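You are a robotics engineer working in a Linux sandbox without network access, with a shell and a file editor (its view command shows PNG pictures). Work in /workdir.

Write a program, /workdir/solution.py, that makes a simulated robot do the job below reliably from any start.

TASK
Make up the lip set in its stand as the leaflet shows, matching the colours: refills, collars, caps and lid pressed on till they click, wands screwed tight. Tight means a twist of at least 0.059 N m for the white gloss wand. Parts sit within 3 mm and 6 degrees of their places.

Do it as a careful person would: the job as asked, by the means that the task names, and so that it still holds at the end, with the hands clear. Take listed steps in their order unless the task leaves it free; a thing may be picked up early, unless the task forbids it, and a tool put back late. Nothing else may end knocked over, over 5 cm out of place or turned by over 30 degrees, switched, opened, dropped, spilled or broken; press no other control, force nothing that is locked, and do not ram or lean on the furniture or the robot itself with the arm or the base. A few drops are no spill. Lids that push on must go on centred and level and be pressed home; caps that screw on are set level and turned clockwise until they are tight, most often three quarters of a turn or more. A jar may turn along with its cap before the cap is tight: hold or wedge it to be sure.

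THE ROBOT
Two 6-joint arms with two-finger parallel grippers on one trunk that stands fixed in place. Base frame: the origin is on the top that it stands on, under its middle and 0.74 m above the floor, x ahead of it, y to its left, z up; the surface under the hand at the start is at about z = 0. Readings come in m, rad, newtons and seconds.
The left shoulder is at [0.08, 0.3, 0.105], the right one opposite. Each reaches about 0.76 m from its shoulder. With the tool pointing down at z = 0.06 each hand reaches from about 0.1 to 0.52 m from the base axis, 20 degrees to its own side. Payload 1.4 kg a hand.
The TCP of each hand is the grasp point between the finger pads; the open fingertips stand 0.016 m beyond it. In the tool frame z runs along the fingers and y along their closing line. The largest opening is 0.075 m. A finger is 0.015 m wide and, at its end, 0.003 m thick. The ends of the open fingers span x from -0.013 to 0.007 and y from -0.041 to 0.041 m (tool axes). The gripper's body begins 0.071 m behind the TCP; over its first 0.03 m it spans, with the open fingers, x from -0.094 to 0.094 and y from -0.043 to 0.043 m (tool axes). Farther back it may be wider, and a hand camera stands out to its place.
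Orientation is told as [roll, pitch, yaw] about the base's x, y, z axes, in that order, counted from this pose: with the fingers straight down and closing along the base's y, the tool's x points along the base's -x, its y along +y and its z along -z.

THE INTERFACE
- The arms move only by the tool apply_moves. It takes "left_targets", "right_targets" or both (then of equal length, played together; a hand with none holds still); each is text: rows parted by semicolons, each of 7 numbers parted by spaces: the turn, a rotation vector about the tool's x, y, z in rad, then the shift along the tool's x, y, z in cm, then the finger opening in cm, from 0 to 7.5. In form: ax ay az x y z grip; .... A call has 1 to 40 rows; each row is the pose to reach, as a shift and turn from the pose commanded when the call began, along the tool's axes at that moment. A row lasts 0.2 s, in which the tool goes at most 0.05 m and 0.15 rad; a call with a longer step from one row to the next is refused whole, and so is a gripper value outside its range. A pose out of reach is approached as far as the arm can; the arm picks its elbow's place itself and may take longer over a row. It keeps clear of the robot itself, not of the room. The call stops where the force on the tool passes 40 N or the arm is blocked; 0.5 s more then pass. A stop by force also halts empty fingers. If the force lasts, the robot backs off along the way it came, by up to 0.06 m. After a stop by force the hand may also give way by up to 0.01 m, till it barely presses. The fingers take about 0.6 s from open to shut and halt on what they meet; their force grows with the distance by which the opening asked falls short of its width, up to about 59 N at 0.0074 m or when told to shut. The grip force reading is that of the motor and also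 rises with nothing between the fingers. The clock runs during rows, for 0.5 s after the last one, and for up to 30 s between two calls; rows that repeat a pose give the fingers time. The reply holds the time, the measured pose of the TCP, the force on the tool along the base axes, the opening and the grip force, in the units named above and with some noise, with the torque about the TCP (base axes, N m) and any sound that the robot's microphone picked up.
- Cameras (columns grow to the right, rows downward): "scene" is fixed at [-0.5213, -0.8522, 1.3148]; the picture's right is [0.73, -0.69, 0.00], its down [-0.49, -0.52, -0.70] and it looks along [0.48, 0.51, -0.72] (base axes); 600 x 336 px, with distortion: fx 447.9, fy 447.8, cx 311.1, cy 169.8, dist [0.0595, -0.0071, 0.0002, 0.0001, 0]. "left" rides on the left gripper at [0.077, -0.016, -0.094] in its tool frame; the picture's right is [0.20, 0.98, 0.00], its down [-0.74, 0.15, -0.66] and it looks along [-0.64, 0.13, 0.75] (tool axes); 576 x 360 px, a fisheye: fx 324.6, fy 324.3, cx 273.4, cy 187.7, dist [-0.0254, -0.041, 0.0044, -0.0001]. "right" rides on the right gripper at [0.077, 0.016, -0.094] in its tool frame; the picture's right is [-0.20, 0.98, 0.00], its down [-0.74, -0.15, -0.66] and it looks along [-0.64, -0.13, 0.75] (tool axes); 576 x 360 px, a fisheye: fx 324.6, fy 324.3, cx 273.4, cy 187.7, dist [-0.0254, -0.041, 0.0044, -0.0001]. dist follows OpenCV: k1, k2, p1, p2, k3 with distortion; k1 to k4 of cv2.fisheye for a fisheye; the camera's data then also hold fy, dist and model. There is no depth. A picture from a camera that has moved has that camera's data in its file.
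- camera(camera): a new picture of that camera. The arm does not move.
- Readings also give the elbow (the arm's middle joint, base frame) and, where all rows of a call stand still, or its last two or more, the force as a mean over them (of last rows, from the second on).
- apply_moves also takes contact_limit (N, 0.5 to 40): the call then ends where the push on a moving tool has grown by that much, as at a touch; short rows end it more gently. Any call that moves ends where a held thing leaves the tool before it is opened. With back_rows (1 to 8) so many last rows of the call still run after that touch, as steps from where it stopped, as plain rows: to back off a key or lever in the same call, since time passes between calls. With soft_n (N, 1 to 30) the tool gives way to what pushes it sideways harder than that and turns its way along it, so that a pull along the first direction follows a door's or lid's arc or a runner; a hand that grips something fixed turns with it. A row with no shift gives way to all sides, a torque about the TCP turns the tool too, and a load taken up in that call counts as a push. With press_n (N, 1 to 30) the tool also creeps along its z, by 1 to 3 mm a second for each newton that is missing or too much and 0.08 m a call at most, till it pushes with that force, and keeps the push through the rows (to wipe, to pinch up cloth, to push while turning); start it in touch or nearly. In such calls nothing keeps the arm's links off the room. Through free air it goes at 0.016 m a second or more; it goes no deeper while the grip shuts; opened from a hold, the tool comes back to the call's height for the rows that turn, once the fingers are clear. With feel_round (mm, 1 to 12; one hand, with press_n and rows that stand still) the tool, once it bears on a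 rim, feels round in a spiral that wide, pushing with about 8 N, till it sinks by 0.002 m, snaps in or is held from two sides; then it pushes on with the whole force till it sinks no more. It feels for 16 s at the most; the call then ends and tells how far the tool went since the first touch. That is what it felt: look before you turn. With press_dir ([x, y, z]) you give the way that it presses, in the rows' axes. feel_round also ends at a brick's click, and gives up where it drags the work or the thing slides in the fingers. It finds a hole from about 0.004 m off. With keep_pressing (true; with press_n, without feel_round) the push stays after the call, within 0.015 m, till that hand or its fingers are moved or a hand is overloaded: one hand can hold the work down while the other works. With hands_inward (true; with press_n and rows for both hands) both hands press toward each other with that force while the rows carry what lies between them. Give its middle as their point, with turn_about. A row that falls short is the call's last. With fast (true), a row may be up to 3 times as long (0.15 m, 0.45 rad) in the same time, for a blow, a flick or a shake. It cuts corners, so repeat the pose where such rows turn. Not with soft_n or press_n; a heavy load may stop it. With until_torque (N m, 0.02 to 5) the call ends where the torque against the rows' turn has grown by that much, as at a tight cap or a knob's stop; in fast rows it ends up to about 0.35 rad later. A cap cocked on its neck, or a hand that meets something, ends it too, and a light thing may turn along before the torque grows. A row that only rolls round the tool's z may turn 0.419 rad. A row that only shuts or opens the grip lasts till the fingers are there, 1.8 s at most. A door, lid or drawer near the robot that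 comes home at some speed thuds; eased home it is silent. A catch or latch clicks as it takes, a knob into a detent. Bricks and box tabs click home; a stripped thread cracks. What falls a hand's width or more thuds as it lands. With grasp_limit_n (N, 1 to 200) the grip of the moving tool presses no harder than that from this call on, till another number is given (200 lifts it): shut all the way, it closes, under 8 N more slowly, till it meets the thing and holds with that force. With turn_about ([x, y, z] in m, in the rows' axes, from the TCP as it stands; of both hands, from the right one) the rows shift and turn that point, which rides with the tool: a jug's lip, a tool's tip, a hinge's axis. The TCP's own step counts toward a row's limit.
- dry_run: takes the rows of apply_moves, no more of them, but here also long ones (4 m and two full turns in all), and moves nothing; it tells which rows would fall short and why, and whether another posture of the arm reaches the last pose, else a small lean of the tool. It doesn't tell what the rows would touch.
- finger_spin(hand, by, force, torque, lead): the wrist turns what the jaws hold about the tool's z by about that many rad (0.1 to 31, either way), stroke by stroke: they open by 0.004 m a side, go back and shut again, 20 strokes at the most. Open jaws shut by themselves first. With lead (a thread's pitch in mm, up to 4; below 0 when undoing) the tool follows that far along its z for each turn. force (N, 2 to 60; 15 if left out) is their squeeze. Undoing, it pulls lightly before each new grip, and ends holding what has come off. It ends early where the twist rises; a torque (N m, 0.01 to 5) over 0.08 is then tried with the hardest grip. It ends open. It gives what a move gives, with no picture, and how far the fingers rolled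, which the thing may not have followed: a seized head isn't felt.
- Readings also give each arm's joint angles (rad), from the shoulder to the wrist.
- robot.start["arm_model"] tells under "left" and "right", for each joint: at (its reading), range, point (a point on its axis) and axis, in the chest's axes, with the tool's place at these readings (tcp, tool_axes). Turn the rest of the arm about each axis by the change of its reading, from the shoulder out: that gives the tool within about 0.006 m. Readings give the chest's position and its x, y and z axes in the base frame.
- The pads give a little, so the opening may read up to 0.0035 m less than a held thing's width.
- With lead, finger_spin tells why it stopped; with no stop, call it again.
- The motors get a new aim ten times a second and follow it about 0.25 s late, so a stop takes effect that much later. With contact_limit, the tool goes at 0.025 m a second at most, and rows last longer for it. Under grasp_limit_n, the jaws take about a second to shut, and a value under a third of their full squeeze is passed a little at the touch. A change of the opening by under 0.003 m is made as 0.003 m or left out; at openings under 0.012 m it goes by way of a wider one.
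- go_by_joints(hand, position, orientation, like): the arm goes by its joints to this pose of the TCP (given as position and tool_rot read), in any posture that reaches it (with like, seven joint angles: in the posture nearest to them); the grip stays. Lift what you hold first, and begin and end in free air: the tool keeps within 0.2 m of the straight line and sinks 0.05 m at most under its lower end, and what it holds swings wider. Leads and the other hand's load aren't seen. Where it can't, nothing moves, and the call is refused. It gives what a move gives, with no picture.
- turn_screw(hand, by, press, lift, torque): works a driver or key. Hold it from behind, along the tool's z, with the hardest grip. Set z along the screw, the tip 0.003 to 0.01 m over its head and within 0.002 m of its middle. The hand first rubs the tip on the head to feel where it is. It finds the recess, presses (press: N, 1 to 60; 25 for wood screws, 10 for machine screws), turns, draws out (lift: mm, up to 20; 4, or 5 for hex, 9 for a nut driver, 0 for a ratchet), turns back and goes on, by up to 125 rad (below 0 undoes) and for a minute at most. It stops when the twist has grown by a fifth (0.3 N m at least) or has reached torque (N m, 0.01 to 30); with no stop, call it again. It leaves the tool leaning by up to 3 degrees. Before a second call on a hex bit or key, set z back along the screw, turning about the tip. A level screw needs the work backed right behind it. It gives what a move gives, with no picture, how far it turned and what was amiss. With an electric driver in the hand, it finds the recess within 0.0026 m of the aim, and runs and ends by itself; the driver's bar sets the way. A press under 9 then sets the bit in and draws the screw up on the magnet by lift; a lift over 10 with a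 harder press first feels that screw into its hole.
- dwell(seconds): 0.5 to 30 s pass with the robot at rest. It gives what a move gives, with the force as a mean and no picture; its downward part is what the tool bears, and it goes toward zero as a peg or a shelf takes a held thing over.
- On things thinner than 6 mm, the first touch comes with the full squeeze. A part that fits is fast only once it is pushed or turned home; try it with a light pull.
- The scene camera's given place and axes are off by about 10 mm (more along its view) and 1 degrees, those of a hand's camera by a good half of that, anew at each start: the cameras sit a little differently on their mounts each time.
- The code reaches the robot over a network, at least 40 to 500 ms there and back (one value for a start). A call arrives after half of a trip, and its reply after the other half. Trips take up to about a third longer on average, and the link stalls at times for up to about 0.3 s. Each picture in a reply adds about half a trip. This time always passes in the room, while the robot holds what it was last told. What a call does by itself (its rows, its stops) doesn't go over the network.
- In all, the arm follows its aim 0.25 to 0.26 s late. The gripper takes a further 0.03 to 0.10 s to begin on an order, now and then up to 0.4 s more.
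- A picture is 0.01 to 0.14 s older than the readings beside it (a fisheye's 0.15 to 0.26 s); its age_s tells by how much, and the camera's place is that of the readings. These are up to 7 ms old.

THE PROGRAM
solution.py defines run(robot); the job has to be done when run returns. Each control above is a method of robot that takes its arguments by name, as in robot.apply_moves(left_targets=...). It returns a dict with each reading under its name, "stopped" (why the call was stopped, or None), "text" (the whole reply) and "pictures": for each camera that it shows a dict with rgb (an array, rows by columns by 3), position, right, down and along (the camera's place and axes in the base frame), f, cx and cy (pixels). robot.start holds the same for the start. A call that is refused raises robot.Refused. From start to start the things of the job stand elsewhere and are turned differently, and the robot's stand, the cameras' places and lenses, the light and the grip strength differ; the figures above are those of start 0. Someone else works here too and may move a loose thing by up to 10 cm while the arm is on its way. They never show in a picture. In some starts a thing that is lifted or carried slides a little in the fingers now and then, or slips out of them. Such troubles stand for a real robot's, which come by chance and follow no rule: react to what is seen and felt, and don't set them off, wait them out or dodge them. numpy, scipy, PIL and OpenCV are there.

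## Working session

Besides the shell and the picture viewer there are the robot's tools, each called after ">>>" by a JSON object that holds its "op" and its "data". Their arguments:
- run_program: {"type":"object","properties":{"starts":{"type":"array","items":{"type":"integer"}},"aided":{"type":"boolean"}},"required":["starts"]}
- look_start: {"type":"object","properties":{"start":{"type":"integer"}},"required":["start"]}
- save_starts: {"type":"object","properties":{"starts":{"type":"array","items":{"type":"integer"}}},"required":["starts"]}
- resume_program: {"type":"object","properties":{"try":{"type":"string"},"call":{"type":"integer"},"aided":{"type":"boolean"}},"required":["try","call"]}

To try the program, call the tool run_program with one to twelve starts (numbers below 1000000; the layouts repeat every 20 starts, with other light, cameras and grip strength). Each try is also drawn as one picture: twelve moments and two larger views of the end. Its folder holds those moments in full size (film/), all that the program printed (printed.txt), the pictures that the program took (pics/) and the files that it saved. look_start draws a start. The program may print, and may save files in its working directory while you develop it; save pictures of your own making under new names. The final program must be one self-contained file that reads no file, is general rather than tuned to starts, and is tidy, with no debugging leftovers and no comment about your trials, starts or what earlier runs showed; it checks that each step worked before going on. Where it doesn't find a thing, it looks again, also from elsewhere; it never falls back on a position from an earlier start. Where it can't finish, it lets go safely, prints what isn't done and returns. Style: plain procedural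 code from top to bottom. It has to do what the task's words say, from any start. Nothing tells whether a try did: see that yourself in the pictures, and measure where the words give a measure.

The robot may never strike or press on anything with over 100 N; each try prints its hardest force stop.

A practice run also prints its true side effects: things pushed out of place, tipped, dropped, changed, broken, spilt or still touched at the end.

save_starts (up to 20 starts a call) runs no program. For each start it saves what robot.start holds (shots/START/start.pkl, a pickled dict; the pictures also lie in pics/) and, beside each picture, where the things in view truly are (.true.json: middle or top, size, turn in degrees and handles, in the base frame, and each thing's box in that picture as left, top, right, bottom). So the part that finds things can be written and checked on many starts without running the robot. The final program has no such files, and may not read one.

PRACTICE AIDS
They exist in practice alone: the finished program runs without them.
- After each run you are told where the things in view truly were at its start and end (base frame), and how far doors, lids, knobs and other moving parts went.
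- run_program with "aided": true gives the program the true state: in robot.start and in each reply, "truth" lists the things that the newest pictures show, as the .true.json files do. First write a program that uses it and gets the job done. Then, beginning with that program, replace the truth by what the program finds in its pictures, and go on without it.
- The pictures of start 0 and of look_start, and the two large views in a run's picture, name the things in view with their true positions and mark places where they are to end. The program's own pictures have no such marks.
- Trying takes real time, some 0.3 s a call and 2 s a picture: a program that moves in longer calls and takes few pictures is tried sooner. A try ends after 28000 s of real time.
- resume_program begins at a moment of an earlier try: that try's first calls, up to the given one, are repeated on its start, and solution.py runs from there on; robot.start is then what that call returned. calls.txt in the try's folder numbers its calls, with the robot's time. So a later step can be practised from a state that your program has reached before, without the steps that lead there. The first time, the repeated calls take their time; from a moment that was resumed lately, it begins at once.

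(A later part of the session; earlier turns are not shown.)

```bash
cd /workdir; cat src/a_base.py src/b_move.py
```

```text
"""Makes up the lip set in its stand, in the order of the leaflet.

The hand cameras find the parts. One Kalman filter holds the places of all things together with
the errors of both arms and cameras, and every picture corrects it by the things' edges.
Lengths are in m and angles in rad, except in the tables marked mm.
"""
from itertools import permutations, product
from types import SimpleNamespace as Bag

import cv2
import numpy as np
from numpy.linalg import inv, norm
from scipy.spatial import ConvexHull
from scipy.spatial.transform import Rotation

MM = 1e-3
DEG = np.pi / 180
UP = np.array([0, 0, 1.])

# ---------------------------------------------------------------- the things (mm)

# Each kind is a stack of pieces: form, two half widths (box) or two radii (round), foot, top, colour.
# The upper rims are rounded and are given at the height where they show.
PIECES = {
    'stand': [('box', 110, 55, 0, 30, 'white')],
    'tube': [('box', 8.9, 8.9, 0, 58, 'own'), ('round', 6, 6, 58, 77.5, 'white')],
    'collar': [('round', 9, 9, 0, 9.5, 'gold')],
    'wand': [('round', 1, 2.1, .6, 4, 'white'), ('round', 2.1, 1.3, 4, 10, 'white'),
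             ('round', 1.3, 1.3, 10, 44, 'white'), ('round', 9, 9, 44, 77.4, 'white')],
    'case': [('box', 10.9, 10.9, 0, 30, 'own'), ('round', 8.7, 8.7, 30, 41.2, 'gold')],
    'refill': [('round', 6.2, 6.2, 0, 28, 'grey'), ('round', 5.3, 5.3, 28, 37, 'own'),
               ('round', 5.3, 4.7, 37, 43, 'own'), ('round', 4.7, 2.7, 43, 47.5, 'own')],
    'cap': [('round', 11.45, 11.45, 0, 52.5, 'gold')],
    'pot': [('box', 18.9, 18.9, 0, 22, 'own'), ('round', 16.3, 16.3, 22, 29.5, 'own')],
    'lid': [('round', 19.9, 19.9, 0, 13.5, 'gold')],
}
BORES = {'tube': 3.4, 'collar': 6.3, 'case': 6.4, 'pot': 15}
COLOURS = {'tube': ('orange', 'brown', 'teal'), 'case': ('red', 'pink', 'purple'),
           'refill': ('red', 'pink', 'purple'), 'pot': ('green',)}
# The stand's pockets by colour: middle and width; its colour marks: middle.
POCKETS = {'orange': (-82, 28, 19.2), 'brown': (-30, 28, 19.2), 'teal': (22, 28, 19.2),
           'red': (-82, -28, 23.2), 'pink': (-30, -28, 23.2), 'purple': (22, -28, 23.2),
           'green': (80, 0, 39.2)}
MARKS = list(product((-82, -30, 22), (12.5, -45.5)))
TRAY = 5 * MM
SQUARE = ('tube', 'case', 'pot')
# Where a part is gripped: the fingertips' height over its foot, and its width there.
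GRIPS = {'tube': (42, 18), 'collar': (2.2, 18), 'wand': (60, 18), 'case': (21, 22), 'refill': (18, 12.6),
         'cap': (34, 23), 'pot': (13, 38), 'lid': (3.5, 40)}
# How a part goes onto its holder, in the leaflet's order: the height of the holder's mouth, the way from there to
# the seat, the room that its foot needs over the mouth, how far back from the middle and with what lean (rad) it is
# set down, the hardest push (N), whether it goes round the mouth or into it, and whether it clicks home.
FITS = {kind: Bag(holder=holder, mouth=mouth * MM, depth=depth * MM, over=over * MM, back=back * MM,
                  lean=lean, push=push, ring=ring, clicks=clicks)
        for kind, holder, mouth, depth, over, back, lean, push, ring, clicks in (
            ('tube', 'stand', 30, 24, 15, 2.7, .12, 3, False, False),
            ('collar', 'tube', 78, 20, 15, 1.5, .15, 33, True, True),
            ('wand', 'tube', 78, 54, 12, 0, 0, 3, False, False),
            ('case', 'stand', 30, 16, 15, 2.7, .11, 3, False, False),
            ('refill', 'case', 42, 12, 15, 1.5, .15, 27, False, True),
            ('cap', 'case', 42, 12, 44, 1.5, .08, 21, True, True),
            ('pot', 'stand', 30, 10, 15, 2.5, .07, 3, False, False),
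            ('lid', 'pot', 30, 8, 15, 1.5, .08, 24, True, True))}
# The length of a wand's thread, and the twist (N m) that counts as tight.
THREAD, TIGHT = 5 * MM, .059

# ---------------------------------------------------------------- the robot

DOWN = np.diag([-1., 1., -1.])
AXES = (2, 1, 1, 1, 0, 2)
LINKS = np.array([[.02, 0, 0], [0, 0, .264], [.245, 0, .06], [0, 0, -.074], [0, 0, 0], [-.044, 0, -.1663]])
LOWEST = np.array([-2.58, -1.53, -1.15, -3.106, -1.535, -2.059])
HIGHEST = np.array([2.58, 2.05, 1.483, -.035, 1.535, 2.059])
STIFFNESS = np.array([80., 80., 80., 10., 10., 10.])
# How far the aim has to lead a joint against its friction, going down and going up.
LEAD = np.array([[-.006, -.024, -.018, -.016, -.015, -.018], [.007, .018, .013, .015, .015, .018]])
PLAY = np.array([3.7, 1.5, 1.5, 2.2, 2.2, 1.2]) * 1e-3
# The filter's entries for one arm.
FOOT, MOUNT, JOINTS, DRIFT = slice(0, 6), slice(6, 12), slice(12, 36), slice(30, 36)
DRIFT_SPREAD = .007
PAD = np.array([-.003, 0, .011])
ARM_SPREAD = np.r_[.008, .008, .002, [.003] * 3, [.007] * 3, [.006] * 3,
                   [.015] * 3, [.04] * 3, [.012] * 6, PLAY * .5, [DRIFT_SPREAD] * 6]

world = Bag()


class Setback(Exception):
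    """A step did not work."""


# ---------------------------------------------------------------- geometry

def about(axis, angle):
    rot, i, j = np.eye(3), (axis + 1) % 3, (axis + 2) % 3
    rot[i, i] = rot[j, j] = np.cos(angle)
    rot[j, i], rot[i, j] = np.sin(angle), -np.sin(angle)
    return rot


def pose(at=(0, 0, 0), rot=np.eye(3)):
    out = np.eye(4)
    out[:3, :3], out[:3, 3] = rot, at
    return out


def upright(at, yaw):
    return pose(at, about(2, yaw))


def raised(frame, height):
    return pose((0, 0, height)) @ frame


def twist(six):
    return pose(six[3:], Rotation.from_rotvec(six[:3]).as_matrix())


def untwist(frame):
    return np.r_[Rotation.from_matrix(frame[:3, :3]).as_rotvec(), frame[:3, 3]]


def skew(v):
    return np.array([[0, -v[2], v[1]], [v[2], 0, -v[0]], [-v[1], v[0], 0]])


def adjoint(frame):
    out = np.zeros((6, 6))
    out[:3, :3] = out[3:, 3:] = frame[:3, :3]
    out[3:, :3] = skew(frame[:3, 3]) @ frame[:3, :3]
    return out


def mapped(frame, points):
    return np.asarray(points) @ frame[:3, :3].T + frame[:3, 3]


def yaw_of(frame):
    return np.arctan2(-frame[0, 1], frame[1, 1])


def wrapped(angle, period=2 * np.pi):
    return (angle + period / 2) % period - period / 2


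def hull(points):
    return np.unique(np.round(ConvexHull(points).equations, 7), axis=0)


def hides(planes, eye, points, margin):
    """Which points a convex solid, grown by margin, hides from the eye."""
    along = (points - eye) @ planes[:, :3].T
    cut = (margin - planes[:, :3] @ eye - planes[:, 3]) / np.where(along == 0, 1e-12, along)
    enter = np.where(along < 0, cut, -np.inf).max(1)
    leave = np.where(along >= 0, cut, np.inf).min(1)
    return (enter < leave) & (enter < 1) & (leave > 0)


# ---------------------------------------------------------------- kinematics

def chain(arm, q):
    """The tool's pose and the joints' screw axes."""
    rot, at, screws = np.eye(3), arm.shoulder, []
    for axis, link, angle in zip(AXES, LINKS, q):
        screws.append(np.r_[rot[:, axis], skew(at) @ rot[:, axis]])
        rot = rot @ about(axis, angle)
        at = at + rot @ link
    return pose(at, rot @ DOWN), np.array(screws).T


def solve_joints(arm, tool):
    rot = tool[:3, :3] @ DOWN
    wrist = tool[:3, 3] - rot @ LINKS[5] - arm.shoulder
    swing = np.arctan2(wrist[1], wrist[0])
    rest = about(2, -swing) @ rot
    pitch = np.arctan2(rest[0, 2], rest[2, 2])
    out = np.hypot(wrist[0], wrist[1]) - LINKS[0, 0] - LINKS[3, 2] * np.sin(pitch)
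    up = wrist[2] - LINKS[3, 2] * np.cos(pitch)
    upper, fore, span = LINKS[1, 2], norm(LINKS[2]), np.hypot(out, up)
    bend = np.arccos(np.clip((upper ** 2 + span ** 2 - fore ** 2) / (2 * upper * span), -1, 1))
    shoulder = np.pi / 2 - np.arctan2(up, out) - bend
    slope = np.arctan2(up - upper * np.cos(shoulder), out - upper * np.sin(shoulder))
    elbow = np.arctan2(LINKS[2, 2], LINKS[2, 0]) - slope - shoulder
    return np.array([swing, shoulder, elbow, pitch - shoulder - elbow,
                     -np.arcsin(rest[1, 2]), np.arctan2(rest[1, 0], rest[1, 1])])


def joint_room(q):
    """How far the joints are from their ends, and the elbow from a stretch at which the arm steers badly."""
    return min((q - LOWEST).min(), (HIGHEST - q).min(), q[2] + .9)


def body_room(arm, tool):
    """How far the hand and its camera keep from the arm's own foot."""
    camera, tcp = (tool @ arm.mount)[:3, 3] - arm.shoulder, tool[:3, 3] - arm.shoulder
    return min(norm(np.r_[camera[:2], max(0, camera[2])]) - .097, norm(tcp[:2]) - .135)


def joint_errors(arm, q):
    """Maps the filter's offsets, gains, plays and drifts to the errors of the joints."""
    return np.hstack([np.eye(6), np.diag(q - [0, .3, 0, -.5, 0, 0]), -np.diag(arm.side_of_play), np.eye(6)])


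def footing(arm):
    return pose(arm.shoulder) @ twist(world.x[arm.slots][FOOT]) @ pose(-arm.shoulder)


def true_joints(arm, q):
    return q + joint_errors(arm, q) @ world.x[arm.slots][JOINTS]


def tool_of(arm):
    """Where the tool truly is."""
    return footing(arm) @ chain(arm, true_joints(arm, arm.q))[0]


def joints_for(arm, tool):
    """The joint readings at which the tool is truly at this pose."""
    q = solve_joints(arm, inv(footing(arm)) @ tool)
    return 2 * q - true_joints(arm, q)


def levers(arm, point):
    """How a point that rides with the tool moves with each joint."""
    screws = chain(arm, true_joints(arm, arm.q))[1]
    return screws[3:] - skew(point) @ screws[:3]


def mount_of(arm):
    return arm.mount @ twist(world.x[arm.slots][MOUNT])


def camera_of(arm):
    return tool_of(arm) @ mount_of(arm)


# ---------------------------------------------------------------- the filter's state

def new_slots(spread):
    count = len(world.x)
    world.x = np.r_[world.x, np.zeros(len(spread))]
    world.cov = np.pad(world.cov, (0, len(spread)))
    world.cov[count:, count:] = np.diag(np.square(spread))
    return slice(count, len(world.x))


def new_arm(name, side):
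    mount = twist(np.array({'left': [-.5993, -.4882, 1.3037, .077, -.016, -.094],
                            'right': [-.5148, -.6328, 1.6899, .077, .016, -.094]}[name]))
    arm = Bag(kind='arm', name=name, side=side, shoulder=np.array([.06, .3 * side, .105]), mount=mount,
              slots=new_slots(ARM_SPREAD), lead=LEAD.copy(), side_of_play=np.zeros(6),
              q=None, opening=.075, held=None, tilt=0., regrip=False)
    world.x[arm.slots][24:30] = PLAY
    return arm


def top_of(kind):
    return PIECES[kind][-1][4] * MM


def label(thing):
    return f'{thing.colour} {thing.kind}'


def place_of(thing):
    if thing is None:
        return np.eye(4)
    if thing.kind == 'arm':
        return tool_of(thing)
    return place_of(thing.parent) @ local_of(thing)


def local_of(thing):
    return thing.local @ twist(world.x[thing.slots])


def attach(thing, parent, local, spread, pivot=None):
    """Lets a thing ride on a parent (None is the table), forgetting what was known of its place."""
    thing.parent, thing.local = parent, local
    world.x[thing.slots] = 0
    world.cov[thing.slots] = 0
    world.cov[:, thing.slots] = 0
    loosen(thing, spread, pivot)


def loosen(thing, spread, pivot=None):
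    """Adds doubt to a thing's place: turns about and shifts along the axes of pivot (in its parent's frame)."""
    to_own = np.eye(6) if pivot is None else adjoint(inv(local_of(thing)) @ pivot)
    world.cov[thing.slots, thing.slots] += to_own @ np.diag(np.square(spread)) @ to_own.T


def rides_on(thing, other):
    while thing is not None and thing is not other:
        thing = getattr(thing, 'parent', None)
    return thing is other


def motion_of(thing):
    """How a thing or tool moves in the room (as a twist) with each of the filter's entries."""
    if thing is None:
        return np.zeros((6, len(world.x)))
    if thing.kind == 'arm':
        out = motion_of(None)
        out[:, thing.slots][:, FOOT] = adjoint(pose(thing.shoulder))
        out[:, thing.slots][:, JOINTS] = chain(thing, true_joints(thing, thing.q))[1] @ joint_errors(thing, thing.q)
        return out
    out = motion_of(thing.parent)
    out[:, thing.slots] += adjoint(place_of(thing))
    return out


def motion_in_view(arm, things):
    """How each thing moves before the arm's camera with each of the filter's entries."""
    camera = camera_of(arm)
    own = motion_of(arm)
    own[:, arm.slots][:, MOUNT] += adjoint(camera)
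    return [adjoint(inv(camera)) @ (motion_of(thing) - own) for thing in things]


# ---------------------------------------------------------------- moving

def unsettle(arm, spread):
    world.cov[arm.slots, arm.slots][DRIFT, DRIFT] += np.diag(np.square(spread * np.ones(6)))


def read(reply):
    """Takes in the readings of both arms. What is known of an arm's errors fades as it moves."""
    world.reply = reply
    for arm in world.arms:
        roll, pitch, yaw = reply[f'{arm.name}_tool_rot']
        arm.reading = pose(reply[f'{arm.name}_position'], about(2, yaw) @ about(1, pitch) @ about(0, roll) @ DOWN)
        q = solve_joints(arm, arm.reading)
        moved = np.zeros(6) if arm.q is None else q - arm.q
        arm.q, arm.gap = q, reply[f'{arm.name}_finger_gap']
        keep = np.exp(-norm(moved) / 2)
        fade = np.ones(len(world.x))
        fade[arm.slots][DRIFT] = keep
        world.x *= fade
        world.cov *= np.outer(fade, fade)
        unsettle(arm, np.hypot(DRIFT_SPREAD * np.sqrt(1 - keep ** 2) * (norm(moved) > .01),
                               np.minimum(.3 * abs(moved), .0012)))
    return reply


def cut_adrift(arm):
    """Notes that the commanded pose is not known, and takes the read one for it."""
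    arm.commanded, arm.aim, arm.adrift = arm.reading, arm.q.copy(), True


def send(arm, aims, **options):
    """Plays joint aims as rows, adding rows where a step would be too long."""
    rows = [arm.aim]
    for aim in np.clip(aims, LOWEST + .002, HIGHEST - .002):
        step = untwist(inv(chain(arm, rows[-1])[0]) @ chain(arm, aim)[0])
        count = int(max(norm(step[:3]) / .13, norm(step[3:]) / .04, abs(aim - rows[-1]).max() / .2)) + 1
        rows += list(np.linspace(rows[-1], aim, count + 1)[1:])
    for first in range(1, len(rows), 40):
        batch = rows[first:first + 40]
        steps = [untwist(inv(arm.commanded) @ chain(arm, q)[0]) for q in batch]
        text = ';'.join(' '.join(f'{v:.5f}' for v in (*step[:3], *100 * step[3:], 100 * arm.opening)) for step in steps)
        reply = read(world.robot.apply_moves(**{f'{arm.name}_targets': text}, **options))
        world.heard += reply['text'].count('snap')
        arm.commanded, arm.aim = chain(arm, batch[-1])[0], batch[-1]
        if 'out of reach' in reply['text']:
            reply['stopped'] = 'out of reach'
        if reply['stopped']:
            cut_adrift(arm)
            unsettle(arm, .003)
            break
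    return reply


def resting_aim(arm, q=None):
    """The aim that pulls no joint either way."""
    return (arm.q if q is None else q) + arm.lead.mean(0)


def follow(arm, path, least=.002):
    """Goes through joint readings, each aim leading by the joint's friction; shorter moves are left out."""
    if abs(np.clip(path[-1], LOWEST, HIGHEST) - path[-1]).max() > .03:
        raise Setback(f'the {arm.name} arm cannot reach there')
    aims, last, way = [], arm.q.copy(), np.zeros(6)
    for q in path:
        moving = abs(q - last) > least
        way = np.where(moving, np.sign(q - last), way)
        last = np.where(moving, q, last)
        aims.append(last + np.choose(way.astype(int) + 1, [arm.lead[0], arm.lead.mean(0), arm.lead[1]]))
    reply = send(arm, aims + aims[-1:] * 2 + [resting_aim(arm, last)])
    arm.side_of_play = np.where(way != 0, way, arm.side_of_play)
    if reply['stopped']:
        raise Setback(f'the {arm.name} arm was stopped: {reply["stopped"]}')
    for j in np.flatnonzero(way):
        row = int(way[j] > 0)
        learnt = arm.lead[row, j] + .4 * np.clip(last[j] - arm.q[j], -.008, .008)
        arm.lead[row, j] = np.clip(learnt, LEAD[row, j] - .015, LEAD[row, j] + .015)


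def line(start, end, step=.02):
    """Poses along a straight line."""
    turn = Rotation.from_matrix(end[:3, :3] @ start[:3, :3].T).as_rotvec()
    shift = end[:3, 3] - start[:3, 3]
    count = int(max(norm(shift) / step, norm(turn) / .12)) + 1
    return [pose(start[:3, 3] + shift * k, Rotation.from_rotvec(turn * k).as_matrix() @ start[:3, :3])
            for k in np.arange(1, count + 1) / count]


def glide(arm, tool, step=.02):
    follow(arm, [joints_for(arm, each) for each in line(tool_of(arm), tool, step)])


def reach(arm, tool, within=1.2 * MM, step=.02):
    """Glides to a pose and corrects until the tool is there."""
    for _ in range(4):
        miss = untwist(inv(tool_of(arm)) @ tool)
        if norm(miss[3:]) < within and norm(miss[:3]) < within * 10:
            break
        glide(arm, tool, step)


def set_fingers(arm, opening, **options):
    arm.opening = opening
    return send(arm, [arm.aim] * 2, **options)


def hand_pose(at, yaw, tilt):
    """The tool at a point, its fingers leaning by tilt away from its camera."""
    return pose(at, about(2, yaw) @ about(1, -tilt) @ DOWN)


def bearing(arm, at):
    return np.arctan2(at[1] - arm.shoulder[1], at[0] - arm.shoulder[0])


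def tilt_of(tool):
    return np.arctan2(-tool[2, 0], -tool[2, 2])


def reachable_pose(arm, at, yaw, tilt):
    """The hand's pose, its fingers leaning outward from the shoulder as far as the joints need."""
    swing, options = bearing(arm, at), []
    for lean in np.arange(0, 50, 2) * DEG:
        tool = pose(at, about(2, swing) @ about(1, -lean) @ hand_pose(at, yaw - swing, tilt)[:3, :3])
        options.append((joint_room(joints_for(arm, tool)), tool))
        if options[-1][0] > .05:
            break
    return max(options, key=lambda option: option[0])[1]


def cruise(arm):
    """The height at which the hand and what it holds pass over everything."""
    return .155 + (max(0, GRIPS[arm.held.kind][0] * MM - .012) if arm.held else 0)


def travel(arm, goal):
    """Goes up, across and down to the goal."""
    start, height = tool_of(arm), cruise(arm)
    ends = []
    for tool in (start, goal):
        out = tool[:3, 3] - arm.shoulder
        ends.append(np.array([bearing(arm, tool[:3, 3]), np.hypot(out[0], out[1]), tool[2, 3],
                              wrapped(yaw_of(tool) - bearing(arm, tool[:3, 3])), tilt_of(tool)]))
    tops = [np.where(np.arange(5) == 2, np.maximum(end, height), end) for end in ends]
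    path = []
    for a, b, step in ((ends[0], tops[0], .025), (tops[0], tops[1], .035), (tops[1], ends[1], .025)):
        count = int(max(norm((b - a)[:3] * [a[1], 1, 1]) / step, abs(b - a)[3:].max() / .12) + .9)
        for swing, out, z, yaw, tilt in np.linspace(a, b, count + 1)[1:]:
            at = np.r_[arm.shoulder[:2] + out * np.array([np.cos(swing), np.sin(swing)]), z]
            path.append(joints_for(arm, reachable_pose(arm, at, swing + yaw, tilt)))
        path += path[-1:]
    follow(arm, path[:-2] + [joints_for(arm, goal)])


def lookout(arm, out, inward, askew):
    """A pose over the table: so far out from the shoulder, swung and then turned inward by so many degrees."""
    swing = -arm.side * inward * DEG
    at = np.r_[arm.shoulder[:2] + out * np.array([np.cos(swing), np.sin(swing)]), cruise(arm) + .015]
    return reachable_pose(arm, at, swing - arm.side * askew * DEG, 0)


def park(arm):
    place = raised(lookout(arm, .22, -35, 0), .02)
    if norm((tool_of(arm) - place)[:3, 3]) > .03:
        travel(arm, reachable_pose(arm, place[:3, 3], yaw_of(place), 0))


def other_arm(arm):
    return world.arms[arm is world.arms[0]]


def take_command(arm):
    """Lifts the hand by its joints, after which the commanded pose is known."""
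    tool = reachable_pose(arm, arm.reading[:3, 3] + [0, 0, .02], yaw_of(arm.reading), 0)
    roll_pitch_yaw = Rotation.from_matrix(tool[:3, :3] @ DOWN).as_euler('xyz')
    read(world.robot.go_by_joints(hand=arm.name, position=tool[:3, 3].tolist(), orientation=roll_pitch_yaw.tolist()))
    arm.commanded, arm.aim, arm.adrift = tool, solve_joints(arm, tool), False
```

```bash
cd /workdir; cat src/d_plan.py src/e_find.py
```

```text
# ---------------------------------------------------------------- planning a grip

TILTS = np.arange(4, 41, 4) * DEG
TOO_COSTLY = 40


def things_of(kind):
    return [thing for thing in world.things if thing.kind == kind]


def grip_of(kind, tilt):
    """The tool's pose in the frame of a part that it grips at this tilt."""
    height = GRIPS[kind][0] * MM + .007 * np.sin(tilt) + .005 * np.cos(tilt)
    return hand_pose((0, 0, height), 0, tilt) @ pose(-PAD)


def open_width(kind):
    return (GRIPS[kind][1] + 14) * MM


def square_to(frame, yaw, kind):
    """An upright frame at the same place, turned to the yaw or, for a square part, as near to it as its faces allow."""
    return upright(frame[:3, 3], yaw + wrapped(yaw_of(frame) - yaw, np.pi / 2) * (kind in SQUARE))


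def mouth_on(holder, thing):
    """The mouth that takes the thing, in the holder's frame."""
    x, y, _ = POCKETS[thing.colour] if holder.kind == 'stand' else (0, 0, 0)
    return pose((x * MM, y * MM, FITS[thing.kind].mouth))


def low_side(arm, mouth, kind):
    """The side of a part that goes in first: toward the shoulder, for a square one the nearest corner."""
    angle = bearing(arm, mouth[:3, 3])
    if kind in SQUARE:
        angle += wrapped(yaw_of(mouth) + np.pi / 4 - angle, np.pi / 2)
    return -np.array([np.cos(angle), np.sin(angle), 0])


def leaning(frame, low, angle):
    """A frame tipped about its origin so that its side toward low sinks."""
    return pose(frame[:3, 3], Rotation.from_rotvec(np.cross((0, 0, angle), low)).as_matrix() @ frame[:3, :3])


def surroundings(arm, thing, holder, around):
    """What a hand that works on a thing has to keep clear of: its own solids, the things near, and points on them."""
    camera = block((63, 103), np.array([-20, 20]) - 16 * arm.side, (-121, -81))
    hand = gripper_solids(open_width(thing.kind)) + gripper_solids(GRIPS[thing.kind][1] * MM)[:-1] + [camera]
    near = [t for t in world.things if t is not thing and t.kind != 'stand']
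    near = [t for t in near if norm(place_of(t)[:2, 3] - around[:2]) < .2]
    if holder and holder.kind != 'stand':
        near = [t for t in near if not rides_on(t, holder)]
    points = [mapped(place_of(t), EDGES[t.kind][::2, :3]) for t in near] + [world.leaflet]
    return hand, near, np.vstack(points)


def pose_cost(arm, tools, target, hand, near, points):
    """How awkward it is to work on a target point through these poses of the tool, of which the first is the lowest."""
    rooms = [joint_room(joints_for(arm, tool)) for tool in tools]
    camera = tools[1] @ arm.mount
    if min(rooms) < .04 or (tools[0] @ arm.mount)[2, 3] < .058 or body_room(arm, tools[0]) < .008:
        return np.inf
    own = np.vstack([mapped(inv(tool), points) for tool in tools[:2]])
    own = own[(own[:, 2] < .03) & (abs(own[:, 1]) < .07)]
    clear = min((own @ planes[:, :3].T + planes[:, 3]).max(1).min(initial=1) for planes in hand)
    spots = mapped(inv(camera), target + np.array(corners(0, 0, .006, .006, 0)))
    hidden = 1 - in_sight(spots, None, screens_of(near, camera)).mean()
    askew = wrapped(yaw_of(tools[0]) - bearing(arm, target))
    return (max(0, .009 - clear) / .003) ** 2 + 4 * hidden + .7 * askew ** 2 + 8 * max(0, .15 - min(rooms))


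def best_yaws(arm, thing, frame, holder, tilts):
    """For each tilt the cost and the hand's best yaw to take a thing from a frame, or to fit it to a holder there."""
    kind, scene = thing.kind, surroundings(arm, thing, holder, frame[:3, 3])
    yaws = bearing(arm, frame[:3, 3]) + np.linspace(-1, 1, 11) * 100 * DEG
    places = {round(yaw_of(place), 3): place for place in (square_to(frame, yaw, kind) for yaw in yaws)}.values()
    fit, target, out = FITS[kind], frame[:3, 3] + thing.sunk_to * (holder is None) * UP, []
    for tilt in tilts:
        options = []
        for place in places:
            if holder is None:
                stations = [place, place, raised(place, lift_of(thing))]
            else:
                landing = leaning(place, low_side(arm, place, kind), fit.lean)
                stations = [raised(place, -fit.depth), landing, raised(place, fit.over)]
            tools = [station @ grip_of(kind, tilt) for station in stations]
            options.append((pose_cost(arm, tools, target, *scene), yaw_of(place)))
        out.append(min(options))
    return np.array(out)


def lift_of(thing):
    """How far a thing has to rise to be free."""
    return thing.sunk_to + .008


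def tilt_cost(tilt):
    return (tilt / (20 * DEG)) ** 3 + .3 * (tilt < 6 * DEG)


def best_move(arm, picks, puts):
    costs = picks[:, 0] + puts[:, 0] + tilt_cost(TILTS)
    best = costs.argmin()
    return Bag(arm=arm, cost=costs[best], tilt=TILTS[best], pick_yaw=picks[best, 1], put_yaw=puts[best, 1], spot=None)


def free_spots():
    """Places where a part can be set down: where parts stood on the trays, and on the table between the trays."""
    parts = [t for t in world.things if t.kind != 'stand']
    spots = [np.r_[t.home[:2, 3], TRAY] for t in parts if t.kind not in ('wand', 'refill')]
    spots += [np.array([x, y, 0]) for x in np.arange(.18, .4, .04) for y in np.arange(-.16, .17, .04)
              if min(norm(t.home[:2, 3] - (x, y)) for t in parts) > .11]
    stand = inv(place_of(world.stand))
    return [spot for spot in spots if (abs(mapped(stand, spot)[:2]) > (.15, .095)).any()
            and all(norm(place_of(t)[:2, 3] - spot[:2]) > .05 for t in parts)]


def plan(thing, holder):
    """The best way to bring a thing to its holder; if that is awkward, the first leg by way of the other arm."""
    mouth = place_of(holder) @ mouth_on(holder, thing)
    picks = [best_yaws(arm, thing, place_of(thing), None, TILTS) for arm in world.arms]
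    puts = [best_yaws(arm, thing, mouth, holder, TILTS) for arm in world.arms]
    best = min((best_move(*each) for each in zip(world.arms, picks, puts)), key=lambda move: move.cost)
    if best.cost > 5 and thing.kind != 'wand':
        first, second = (np.argmin([min(each[:, 0] + tilt_cost(TILTS)) for each in ends]) for ends in (picks, puts))
        arms = world.arms[first], world.arms[second]
        for spot in sorted(free_spots(), key=lambda spot: sum(norm(spot - arm.shoulder) ** 4 for arm in arms))[:4]:
            there = [best_yaws(arm, thing, upright(spot, 0), None, TILTS) for arm in arms]
            move = best_move(arms[0], picks[first], there[0])
            move.cost += best_move(arms[1], there[1], puts[second]).cost + 2
            if move.cost < best.cost:
                best, best.spot = move, spot
    if best.cost > TOO_COSTLY:
        raise Setback(f'there is no room to handle the {label(thing)}')
    return best


def holder_for(kind, colour):
    return next(t for t in things_of(FITS[kind].holder) if t.kind == 'stand' or t.colour == colour)


def parts_on(parent, kind, colour):
    return [t for t in things_of(kind) if t.parent is parent and (kind not in COLOURS or t.colour == colour)]


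def fitted(kind, colour):
    """The part of a kind that sits at the pocket of a colour, if there is one."""
    return next(iter(parts_on(holder_for(kind, colour), kind, colour)), None)


def part_for(kind, colour):
    """A loose part for a pocket. Like parts are taken from left to right, but one that twice did not click waits."""
    return min(parts_on(None, kind, colour), key=lambda t: (t.failures // 2, -t.home[1, 3]))


# ---------------------------------------------------------------- finding things

# Colours as logarithms: red over green, blue over green, and green over the picture's mean.
TONES = {'gold': (.22, -.52, -.1), 'white': (.05, -.05, .25), 'tray': (-.04, .06, -.55), 'green': (-.21, -.2, .06),
         'pink': (.59, .23, -.5), 'purple': (.54, .6, -1.15), 'red': (1.15, .16, -1.3), 'orange': (.64, -.48, -.57),
         'brown': (.4, -.11, -.94), 'teal': (-.86, 0, -.3), 'stone': (.05, -.04, .7), 'wood': (.13, -.25, .2)}
# The share of a thing's edges that has to show for it to count as found.
ENOUGH = {'stand': .7, 'pot': .55, 'cap': .72, 'lid': .68, 'case': .63, 'tube': .6, 'wand': .72, 'refill': .58,
          'collar': .72}
# How far from the camera things are sought, and how far from its last place a lost one is sought first.
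RANGE, ROAM = .38, .2
# Parts that wait in a holder: the height of their foot over the tray, and how much of them it hides.
RACKED = {'wand': (.006, .043), 'refill': (0, .008)}
# Viewpoints, as lookout takes them. The first one shows the stand.
VIEWS = np.array([(.3, 55, 0), (.25, 40, -35), (.2, -5, 35), (.25, 25, 0), (.25, 25, -35),
                  (.16, 10, 35), (.25, -20, 70), (.25, 10, -35), (.25, 40, 0), (.3, 10, -70)])


def tones_of(pic):
    red, green, blue = np.log(pic.rgb + 8).transpose(2, 0, 1)
    return np.dstack([red - green, blue - green, green - np.log(pic.rgb[..., 1].mean() + 8)])


def likeness(tones, colour):
    spread = (.2 + .24 * abs(TONES[colour][0]), .15 if colour == 'white' else .21,
              1.3 if colour in ('gold', 'tray') else .7)
    return (1 / (1 + (((tones - TONES[colour]) / spread) ** 2).sum(-1) ** 2)).astype(np.float32)


def facing(feet, camera):
    """Axes at each point, x toward the camera and z up."""
    toward = (camera[:3, 3] - feet) * (1, 1, 0)
    toward /= norm(toward, axis=1, keepdims=True)
    return np.stack([toward, np.cross(UP, toward), np.broadcast_to(UP, toward.shape)], 1)


def body_tone(pic, thing):
    """The tone of a coloured part, or None if too little of it shows."""
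    camera, foot = camera_of(pic.arm), place_of(thing)[:3, 3]
    points = mapped(inv(camera), foot + colour_points(thing)['own'][0] @ facing(foot[None], camera)[0])
    pixels, others = project(pic, points), [each for each in screens(pic.arm) if each[0] is not thing]
    pixels = pixels[in_picture(pic, pixels) & in_sight(points, None, others)]
    return np.median(sample(tones_of(pic), pixels), 0) if len(pixels) > 5 else None


def rays_of(pic, pixels):
    flat = (pixels - pic.centre) / pic.focal
    off, angles = np.maximum(norm(flat, axis=-1, keepdims=True), 1e-9), np.linspace(0, 1.3, 131)
    angle = np.interp(off, angles * (1 + angles ** 2 * np.polyval(pic.dist[::-1], angles ** 2)), angles)
    return np.concatenate([flat / off * np.sin(angle), np.cos(angle)], -1)


def unexplained(pic):
    """A map of the pixels that show neither the fingers nor a known thing."""
    pixels = np.stack(np.meshgrid(np.arange(1, pic.size[0], 3), np.arange(1, pic.size[1], 3)), -1)
    free = in_sight(rays_of(pic, pixels).reshape(-1, 3), None, screens(pic.arm)).reshape(pixels.shape[:2])
    free = cv2.erode((free & in_picture(pic, pixels, 1)).astype(np.float32), np.ones((2, 2)))
    return cv2.resize(free, tuple(pic.size), interpolation=cv2.INTER_NEAREST)


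def table_grid(step):
    return np.stack(np.meshgrid(np.arange(.06, .58, step), np.arange(-.62, .56, step), indexing='ij'), -1)


def stand_guesses(pic, free):
    """The places where the picture, seen from above, best matches the stand's top with its pockets."""
    step, grid = .004, table_grid(.004)
    pixels = project(pic, mapped(inv(camera_of(pic.arm)), np.dstack([grid, np.full(grid.shape[:2], top_of('stand'))])))
    bright = sample((2 * likeness(tones_of(pic), 'stone') - 1) * free, pixels) * in_picture(pic, pixels)
    around = np.stack(np.meshgrid(*[np.arange(-36, 37) * step / MM] * 2, indexing='ij'), -1)
    guesses = []
    for yaw in np.arange(0, 360, 6) * DEG:
        own = around @ about(2, yaw)[:2, :2]
        beyond = (abs(own) - PIECES['stand'][0][1:3]).max(2)
        template = np.where(beyond < 0, 1., -1. * (beyond < 24))
        for x, y, width in POCKETS.values():
            template[abs(own - (x, y)).max(2) < width / 2] = -2.
        match = cv2.filter2D(bright.astype(np.float32), -1, (template / abs(template).sum()).astype(np.float32))
        guesses.append((match.max(), upright((*grid.reshape(-1, 2)[match.argmax()], 0), yaw)))
    best = max(guesses, key=lambda guess: guess[0])[1]
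    return [best, best @ upright((0, 0, 0), np.pi)]


def colour_points(thing):
    """By colour, points on the side of a part that faces along x, and points just beside it."""
    out = {}
    for form, a, b, foot, top, colour in PIECES[thing.kind]:
        if colour != 'grey' and top * MM > RACKED.get(thing.kind, (0, 0))[1] + .002:
            on, beside = out.setdefault(colour, ([], []))
            for share in (.2, .5, .8):
                radius, z = a + (b - a) * share * (form == 'round'), foot + (top - foot) * share
                on += [(radius * np.cos(turn), radius * np.sin(turn), z) for turn in (-.7, 0, .7)]
                beside += [(0, side * (radius * (1.4 if form == 'box' else 1) + 3.5), z) for side in (-1, 1)]
            if foot == 0:
                beside += [(1.4 * a + 4, y * a, 0) for y in (-.5, .5)]
    radius = PIECES[thing.kind][-1][2]
    if thing.kind in ('collar', 'cap', 'lid', 'wand'):
        on += [(radius * .85 * np.cos(turn), radius * .85 * np.sin(turn), top) for turn in np.arange(8) * np.pi / 4]
    beside += [(-radius - 4, y * radius, top + 1) for y in (-.5, .5)]
    return {colour: [np.array(points) * MM for points in both] for colour, both in out.items()}


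def colour_match(pic, thing, feet, maps, free):
    """How well the colours on and beside a part that stood at each of these points match the picture."""
    camera, shares = camera_of(pic.arm), []
    axes = facing(feet, camera)
    for colour, both in colour_points(thing).items():
        on, beside = (project(pic, mapped(inv(camera), feet[:, None] + points @ axes)) for points in both)
        shown = np.maximum(sample(free, on).sum(1), .8 * on.shape[1])
        shares.append(sample(maps[colour], on).sum(1) / shown - .8 * sample(maps[colour], beside).mean(1))
    radius = 1.4 * PIECES[thing.kind][-(thing.kind == 'wand')][1] * MM + .008
    around = [(radius * np.cos(turn), radius * np.sin(turn), thing.sunk_to * .8) for turn in np.linspace(-1.2, 1.2, 5)]
    ground = maps['tray'] if thing.kind == 'wand' else np.maximum(maps['tray'], maps['wood'])
    on_ground = sample(ground, project(pic, mapped(inv(camera), feet[:, None] + around @ axes))).mean(1)
    return np.mean(shares[:1] + shares, 0) * on_ground


def part_guesses(pic, thing, maps, free, roam):
    """The points on the table, within roam of where the part was, at which the colours match it best."""
    grid, camera = table_grid(.003), camera_of(pic.arm)
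    feet = np.dstack([grid, np.full(grid.shape[:2], TRAY + RACKED.get(thing.kind, (0, 0))[0])])
    colour, (on, _) = next(iter(colour_points(thing).items()))
    middles = project(pic, mapped(inv(camera), feet + on[:, 2].mean() * UP))
    likely = (sample(cv2.dilate(maps[colour], np.ones((7, 7))), middles) > .55) & in_picture(pic, middles, 10)
    likely &= (norm(grid - camera[:2, 3], axis=2) < RANGE) & (grid[..., 0] < world.back)
    if thing.home is not None:
        likely &= norm(grid - thing.local[:2, 3], axis=2) < roam
    score = np.zeros(likely.shape, np.float32)
    if likely.any():
        score[likely] = colour_match(pic, thing, feet[likely], maps, free)
    peaks = (score > .25) & (score == cv2.dilate(score, np.ones((11, 11))))
    return feet[peaks][np.argsort(-score[peaks])[:8]]


def sighted(pic, thing):
    """Counts a sighting of a thing on the table and notes its tone."""
    thing.sightings += 1
    tone = body_tone(pic, thing) if thing.kind in COLOURS else None
    if tone is not None:
        thing.tones.append(tone)


def sort_colours(kind):
    """Shares out the colours among the loose parts of a kind as their tones match best."""
    parts = [t for t in world.things + world.lost if t.kind == kind and t.parent is None]

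    def misfit(colours):
        return sum(norm((np.median(t.tones, 0) - TONES[colour]) / (.3, .12, .6)) ** 2
                   for t, colour in zip(parts, colours) if t.tones)

    for thing, colour in zip(parts, min(permutations([t.colour for t in parts]), key=misfit)):
        thing.colour = colour


def turned_wrong(pic, thing):
    """Whether a square part would fit the picture clearly better at another yaw."""
    others, twin, scores = [each for each in screens(pic.arm) if each[0] is not thing], Bag(**vars(thing)), []
    for turn in np.array([0, 15, 22, 30, 37, 45, 53, 60, 68, 75]) * DEG:
        twin.local = local_of(thing) @ upright((0, 0, 0), turn) @ inv(twist(world.x[thing.slots]))
        edges = seen_edges(pic, twin, screens_of([twin], camera_of(pic.arm)) + others)
        scores.append(edge_score(pic.sharp, *drawn(pic, twin, edges)[:2]) if len(edges) > 30 else 0)
    return max(scores) > 1.12 * scores[0] > 0


def admit(pic, thing, places, doubt):
    """Fits a lost thing to the picture's edges near the best of some places, and keeps it there if they bear it out."""
    before, trials = (world.x.copy(), world.cov.copy(), thing.local), []
    riders = [t for t in world.lost if rides_on(t, thing)]
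    world.things += riders
    nearby = np.zeros((len(world.x), 5))
    nearby[thing.slots][:5] = np.diag(doubt)
    for place in places:
        attach(thing, None, place, [0, 0, .3, .05, .05, .0005 if thing.home is None or thing.kind == 'stand' else .004])
        group = visible_group(pic, [thing])
        if group:
            search(pic, group, nearby, 3)
            trials.append((edge_score(pic.sharp, *drawn(pic, *group[0])[:2]), place, world.x.copy()))
    thing.support = 0
    if trials:
        _, thing.local, world.x = max(trials, key=lambda trial: trial[0])
        prior, root = world.x.copy(), square_root(world.cov)
        prior[thing.slots] = 0
        for reach_px in (3, 2, 2, 1.5):
            group = visible_group(pic, [thing])
            if group:
                world.cov = refine(pic, group, prior, root, reach_px)
        whole = seen_edges(pic, thing, screens_of([thing], camera_of(pic.arm)))
        thing.support *= min(1, sum(len(edges) for _, edges in group) / (.7 * len(whole) + 1))
    if thing.support < ENOUGH[thing.kind]:
        world.x, world.cov, thing.local = before
        del world.things[-len(riders):]
        return False
    world.lost = [t for t in world.lost if not among(t, riders)]
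    sighted(pic, thing)
    return True


def lose(thing):
    """Notes that a thing on the table is not where it was, nor what it carries."""
    thing.local, thing.sightings, thing.tones = local_of(thing), 0, []
    world.x[thing.slots] = 0
    world.lost += [t for t in world.things if rides_on(t, thing)]
    world.things = [t for t in world.things if not rides_on(t, thing)]


def discover(pic, roam=ROAM):
    """Looks through a picture for the things whose places are not known, the plainest kinds first."""
    free, tones, maps = unexplained(pic), tones_of(pic), {}
    for kind in ENOUGH:
        wanted = [t for t in world.lost if t.kind == kind and t.parent is None]
        if wanted and kind == 'stand':
            if admit(pic, wanted[0], stand_guesses(pic, free), [.03, .03, .04, .004, .004]):
                free = unexplained(pic)
            continue
        for thing in wanted:
            maps = maps or {colour: likeness(tones, colour) for colour in TONES}
            maps['own'] = np.max([maps[colour] for colour in COLOURS.get(kind, ['gold'])], 0)
            thing.sunk_to = RACKED.get(kind, (0, 0))[1]
            yaws = np.arange(5 if kind in SQUARE else 1) * np.pi / 10
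            doubt = [.02, .02, .1 * (kind in SQUARE), .002, .002]
            for foot in part_guesses(pic, thing, {colour: each * free for colour, each in maps.items()}, free, roam):
                if admit(pic, thing, [upright(foot, yaw) for yaw in yaws], doubt):
                    free = unexplained(pic)
                    break


def astray(pic, thing):
    """Whether a picture shows that a thing on the table does not stand as thought."""
    return among(thing, pic.missing) or (thing.kind in SQUARE and turned_wrong(pic, thing))


def take_stock(pic, roam):
    """Counts the things that a picture bears out, gives up those that it doesn't, and looks for the lost ones."""
    for thing in pic.shown + pic.missing:
        if thing.parent is None and norm((place_of(thing) - camera_of(pic.arm))[:2, 3]) < RANGE:
            if astray(pic, thing) or (thing.sightings < 2 and thing.support < .4):
                lose(thing)
            elif thing.support > .75 * ENOUGH[thing.kind]:
                sighted(pic, thing)
    discover(pic, roam)
    for kind in COLOURS:
        sort_colours(kind)
    # The leaflet stands just behind the row of caps and wands; what seems to be beyond that is printed on it.
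    row = [place_of(t)[0, 3] for t in things_of('cap') + things_of('wand') if t.home is None]
    if len(row) > 2:
        world.back = np.median(row) + .065
    for thing in [t for t in world.things if t.home is None and place_of(t)[0, 3] > world.back]:
        lose(thing)


def unsure():
    return [thing for thing in world.things + world.lost if thing.sightings < 2]


def look_around():
    """Looks from one viewpoint after another, first near where things were, till every thing has been seen twice."""
    for shift, roam in ((0, ROAM), (world.dice.uniform((0, -15, -20), (.015, 15, 20)), np.inf)):
        views = [(arm, lookout(arm, *view))
                 for half in np.split(VIEWS + shift, 2) for arm in world.arms for view in half]
        places = [place_of(t)[:2, 3] for t in unsure() if t.sightings or t.home is not None]
        if places:
            views.sort(key=lambda each: norm(mapped(each[1], (-.07, 0, .1))[:2] - places, axis=1).min())
        for arm, tool in views:
            if not unsure():
                return
            park(other_arm(arm))
            travel(arm, tool)
            take_stock(look(arm), roam)
            note('view', arm.name, tool[:3, 3], 'known', len(world.things), 'unsure', [label(t) for t in unsure()][:4])  # dev
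    if unsure():
        raise Setback('not found: ' + ', '.join(map(label, unsure())))


def list_things():
    for kind in PIECES:
        for colour in COLOURS.get(kind, [PIECES[kind][0][5]] * (1 if kind in ('stand', 'lid') else 3)):
            world.lost.append(Bag(kind=kind, colour=colour, slots=new_slots(np.zeros(6)), parent=None, local=np.eye(4),
                                  home=None, sunk_to=0., support=0., sightings=0, alarms=0, failures=0,
                                  tones=[], twists=[]))
    world.stand = world.lost[0]


def note_homes():
    """Notes where the things stood at first, and points on the leaflet that leans back behind them."""
    for thing in world.things:
        thing.home = place_of(thing)
    middle = np.mean([t.home[1, 3] for t in things_of('cap') + things_of('wand')])
    world.leaflet = np.array([(world.back + .01 + .55 * z, middle + y, z)
                              for z in np.arange(0, .2, .02) for y in np.arange(-.24, .25, .02)])


def watch(arm, spot):
    """Looks, and gives up the step if a thing near a spot is not where it was."""
    pic = look(arm)
    near = [t for t in pic.shown + pic.missing if t.parent is None and norm(place_of(t)[:2, 3] - spot[:2]) < .16]
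    moved = [t for t in near if (t.kind == 'stand' or t.alarms < 3) and astray(pic, t)]
    for thing in moved:
        thing.alarms += 1
        lose(thing)
    if moved:
        discover(pic)
        raise Setback(f'the {label(moved[0])} is not where it was')
    return pic


def approach(arm, goal):
    """Travels to the pose that a function gives, with a look at that place before going down."""
    tool = goal()
    back = (cruise(arm) - tool[2, 3]) / -tool[2, 2]
    if back > .02:
        travel(arm, reachable_pose(arm, mapped(tool, (0, 0, -back)), yaw_of(tool), tilt_of(tool)))
        watch(arm, tool[:3, 3])
    travel(arm, goal())
```

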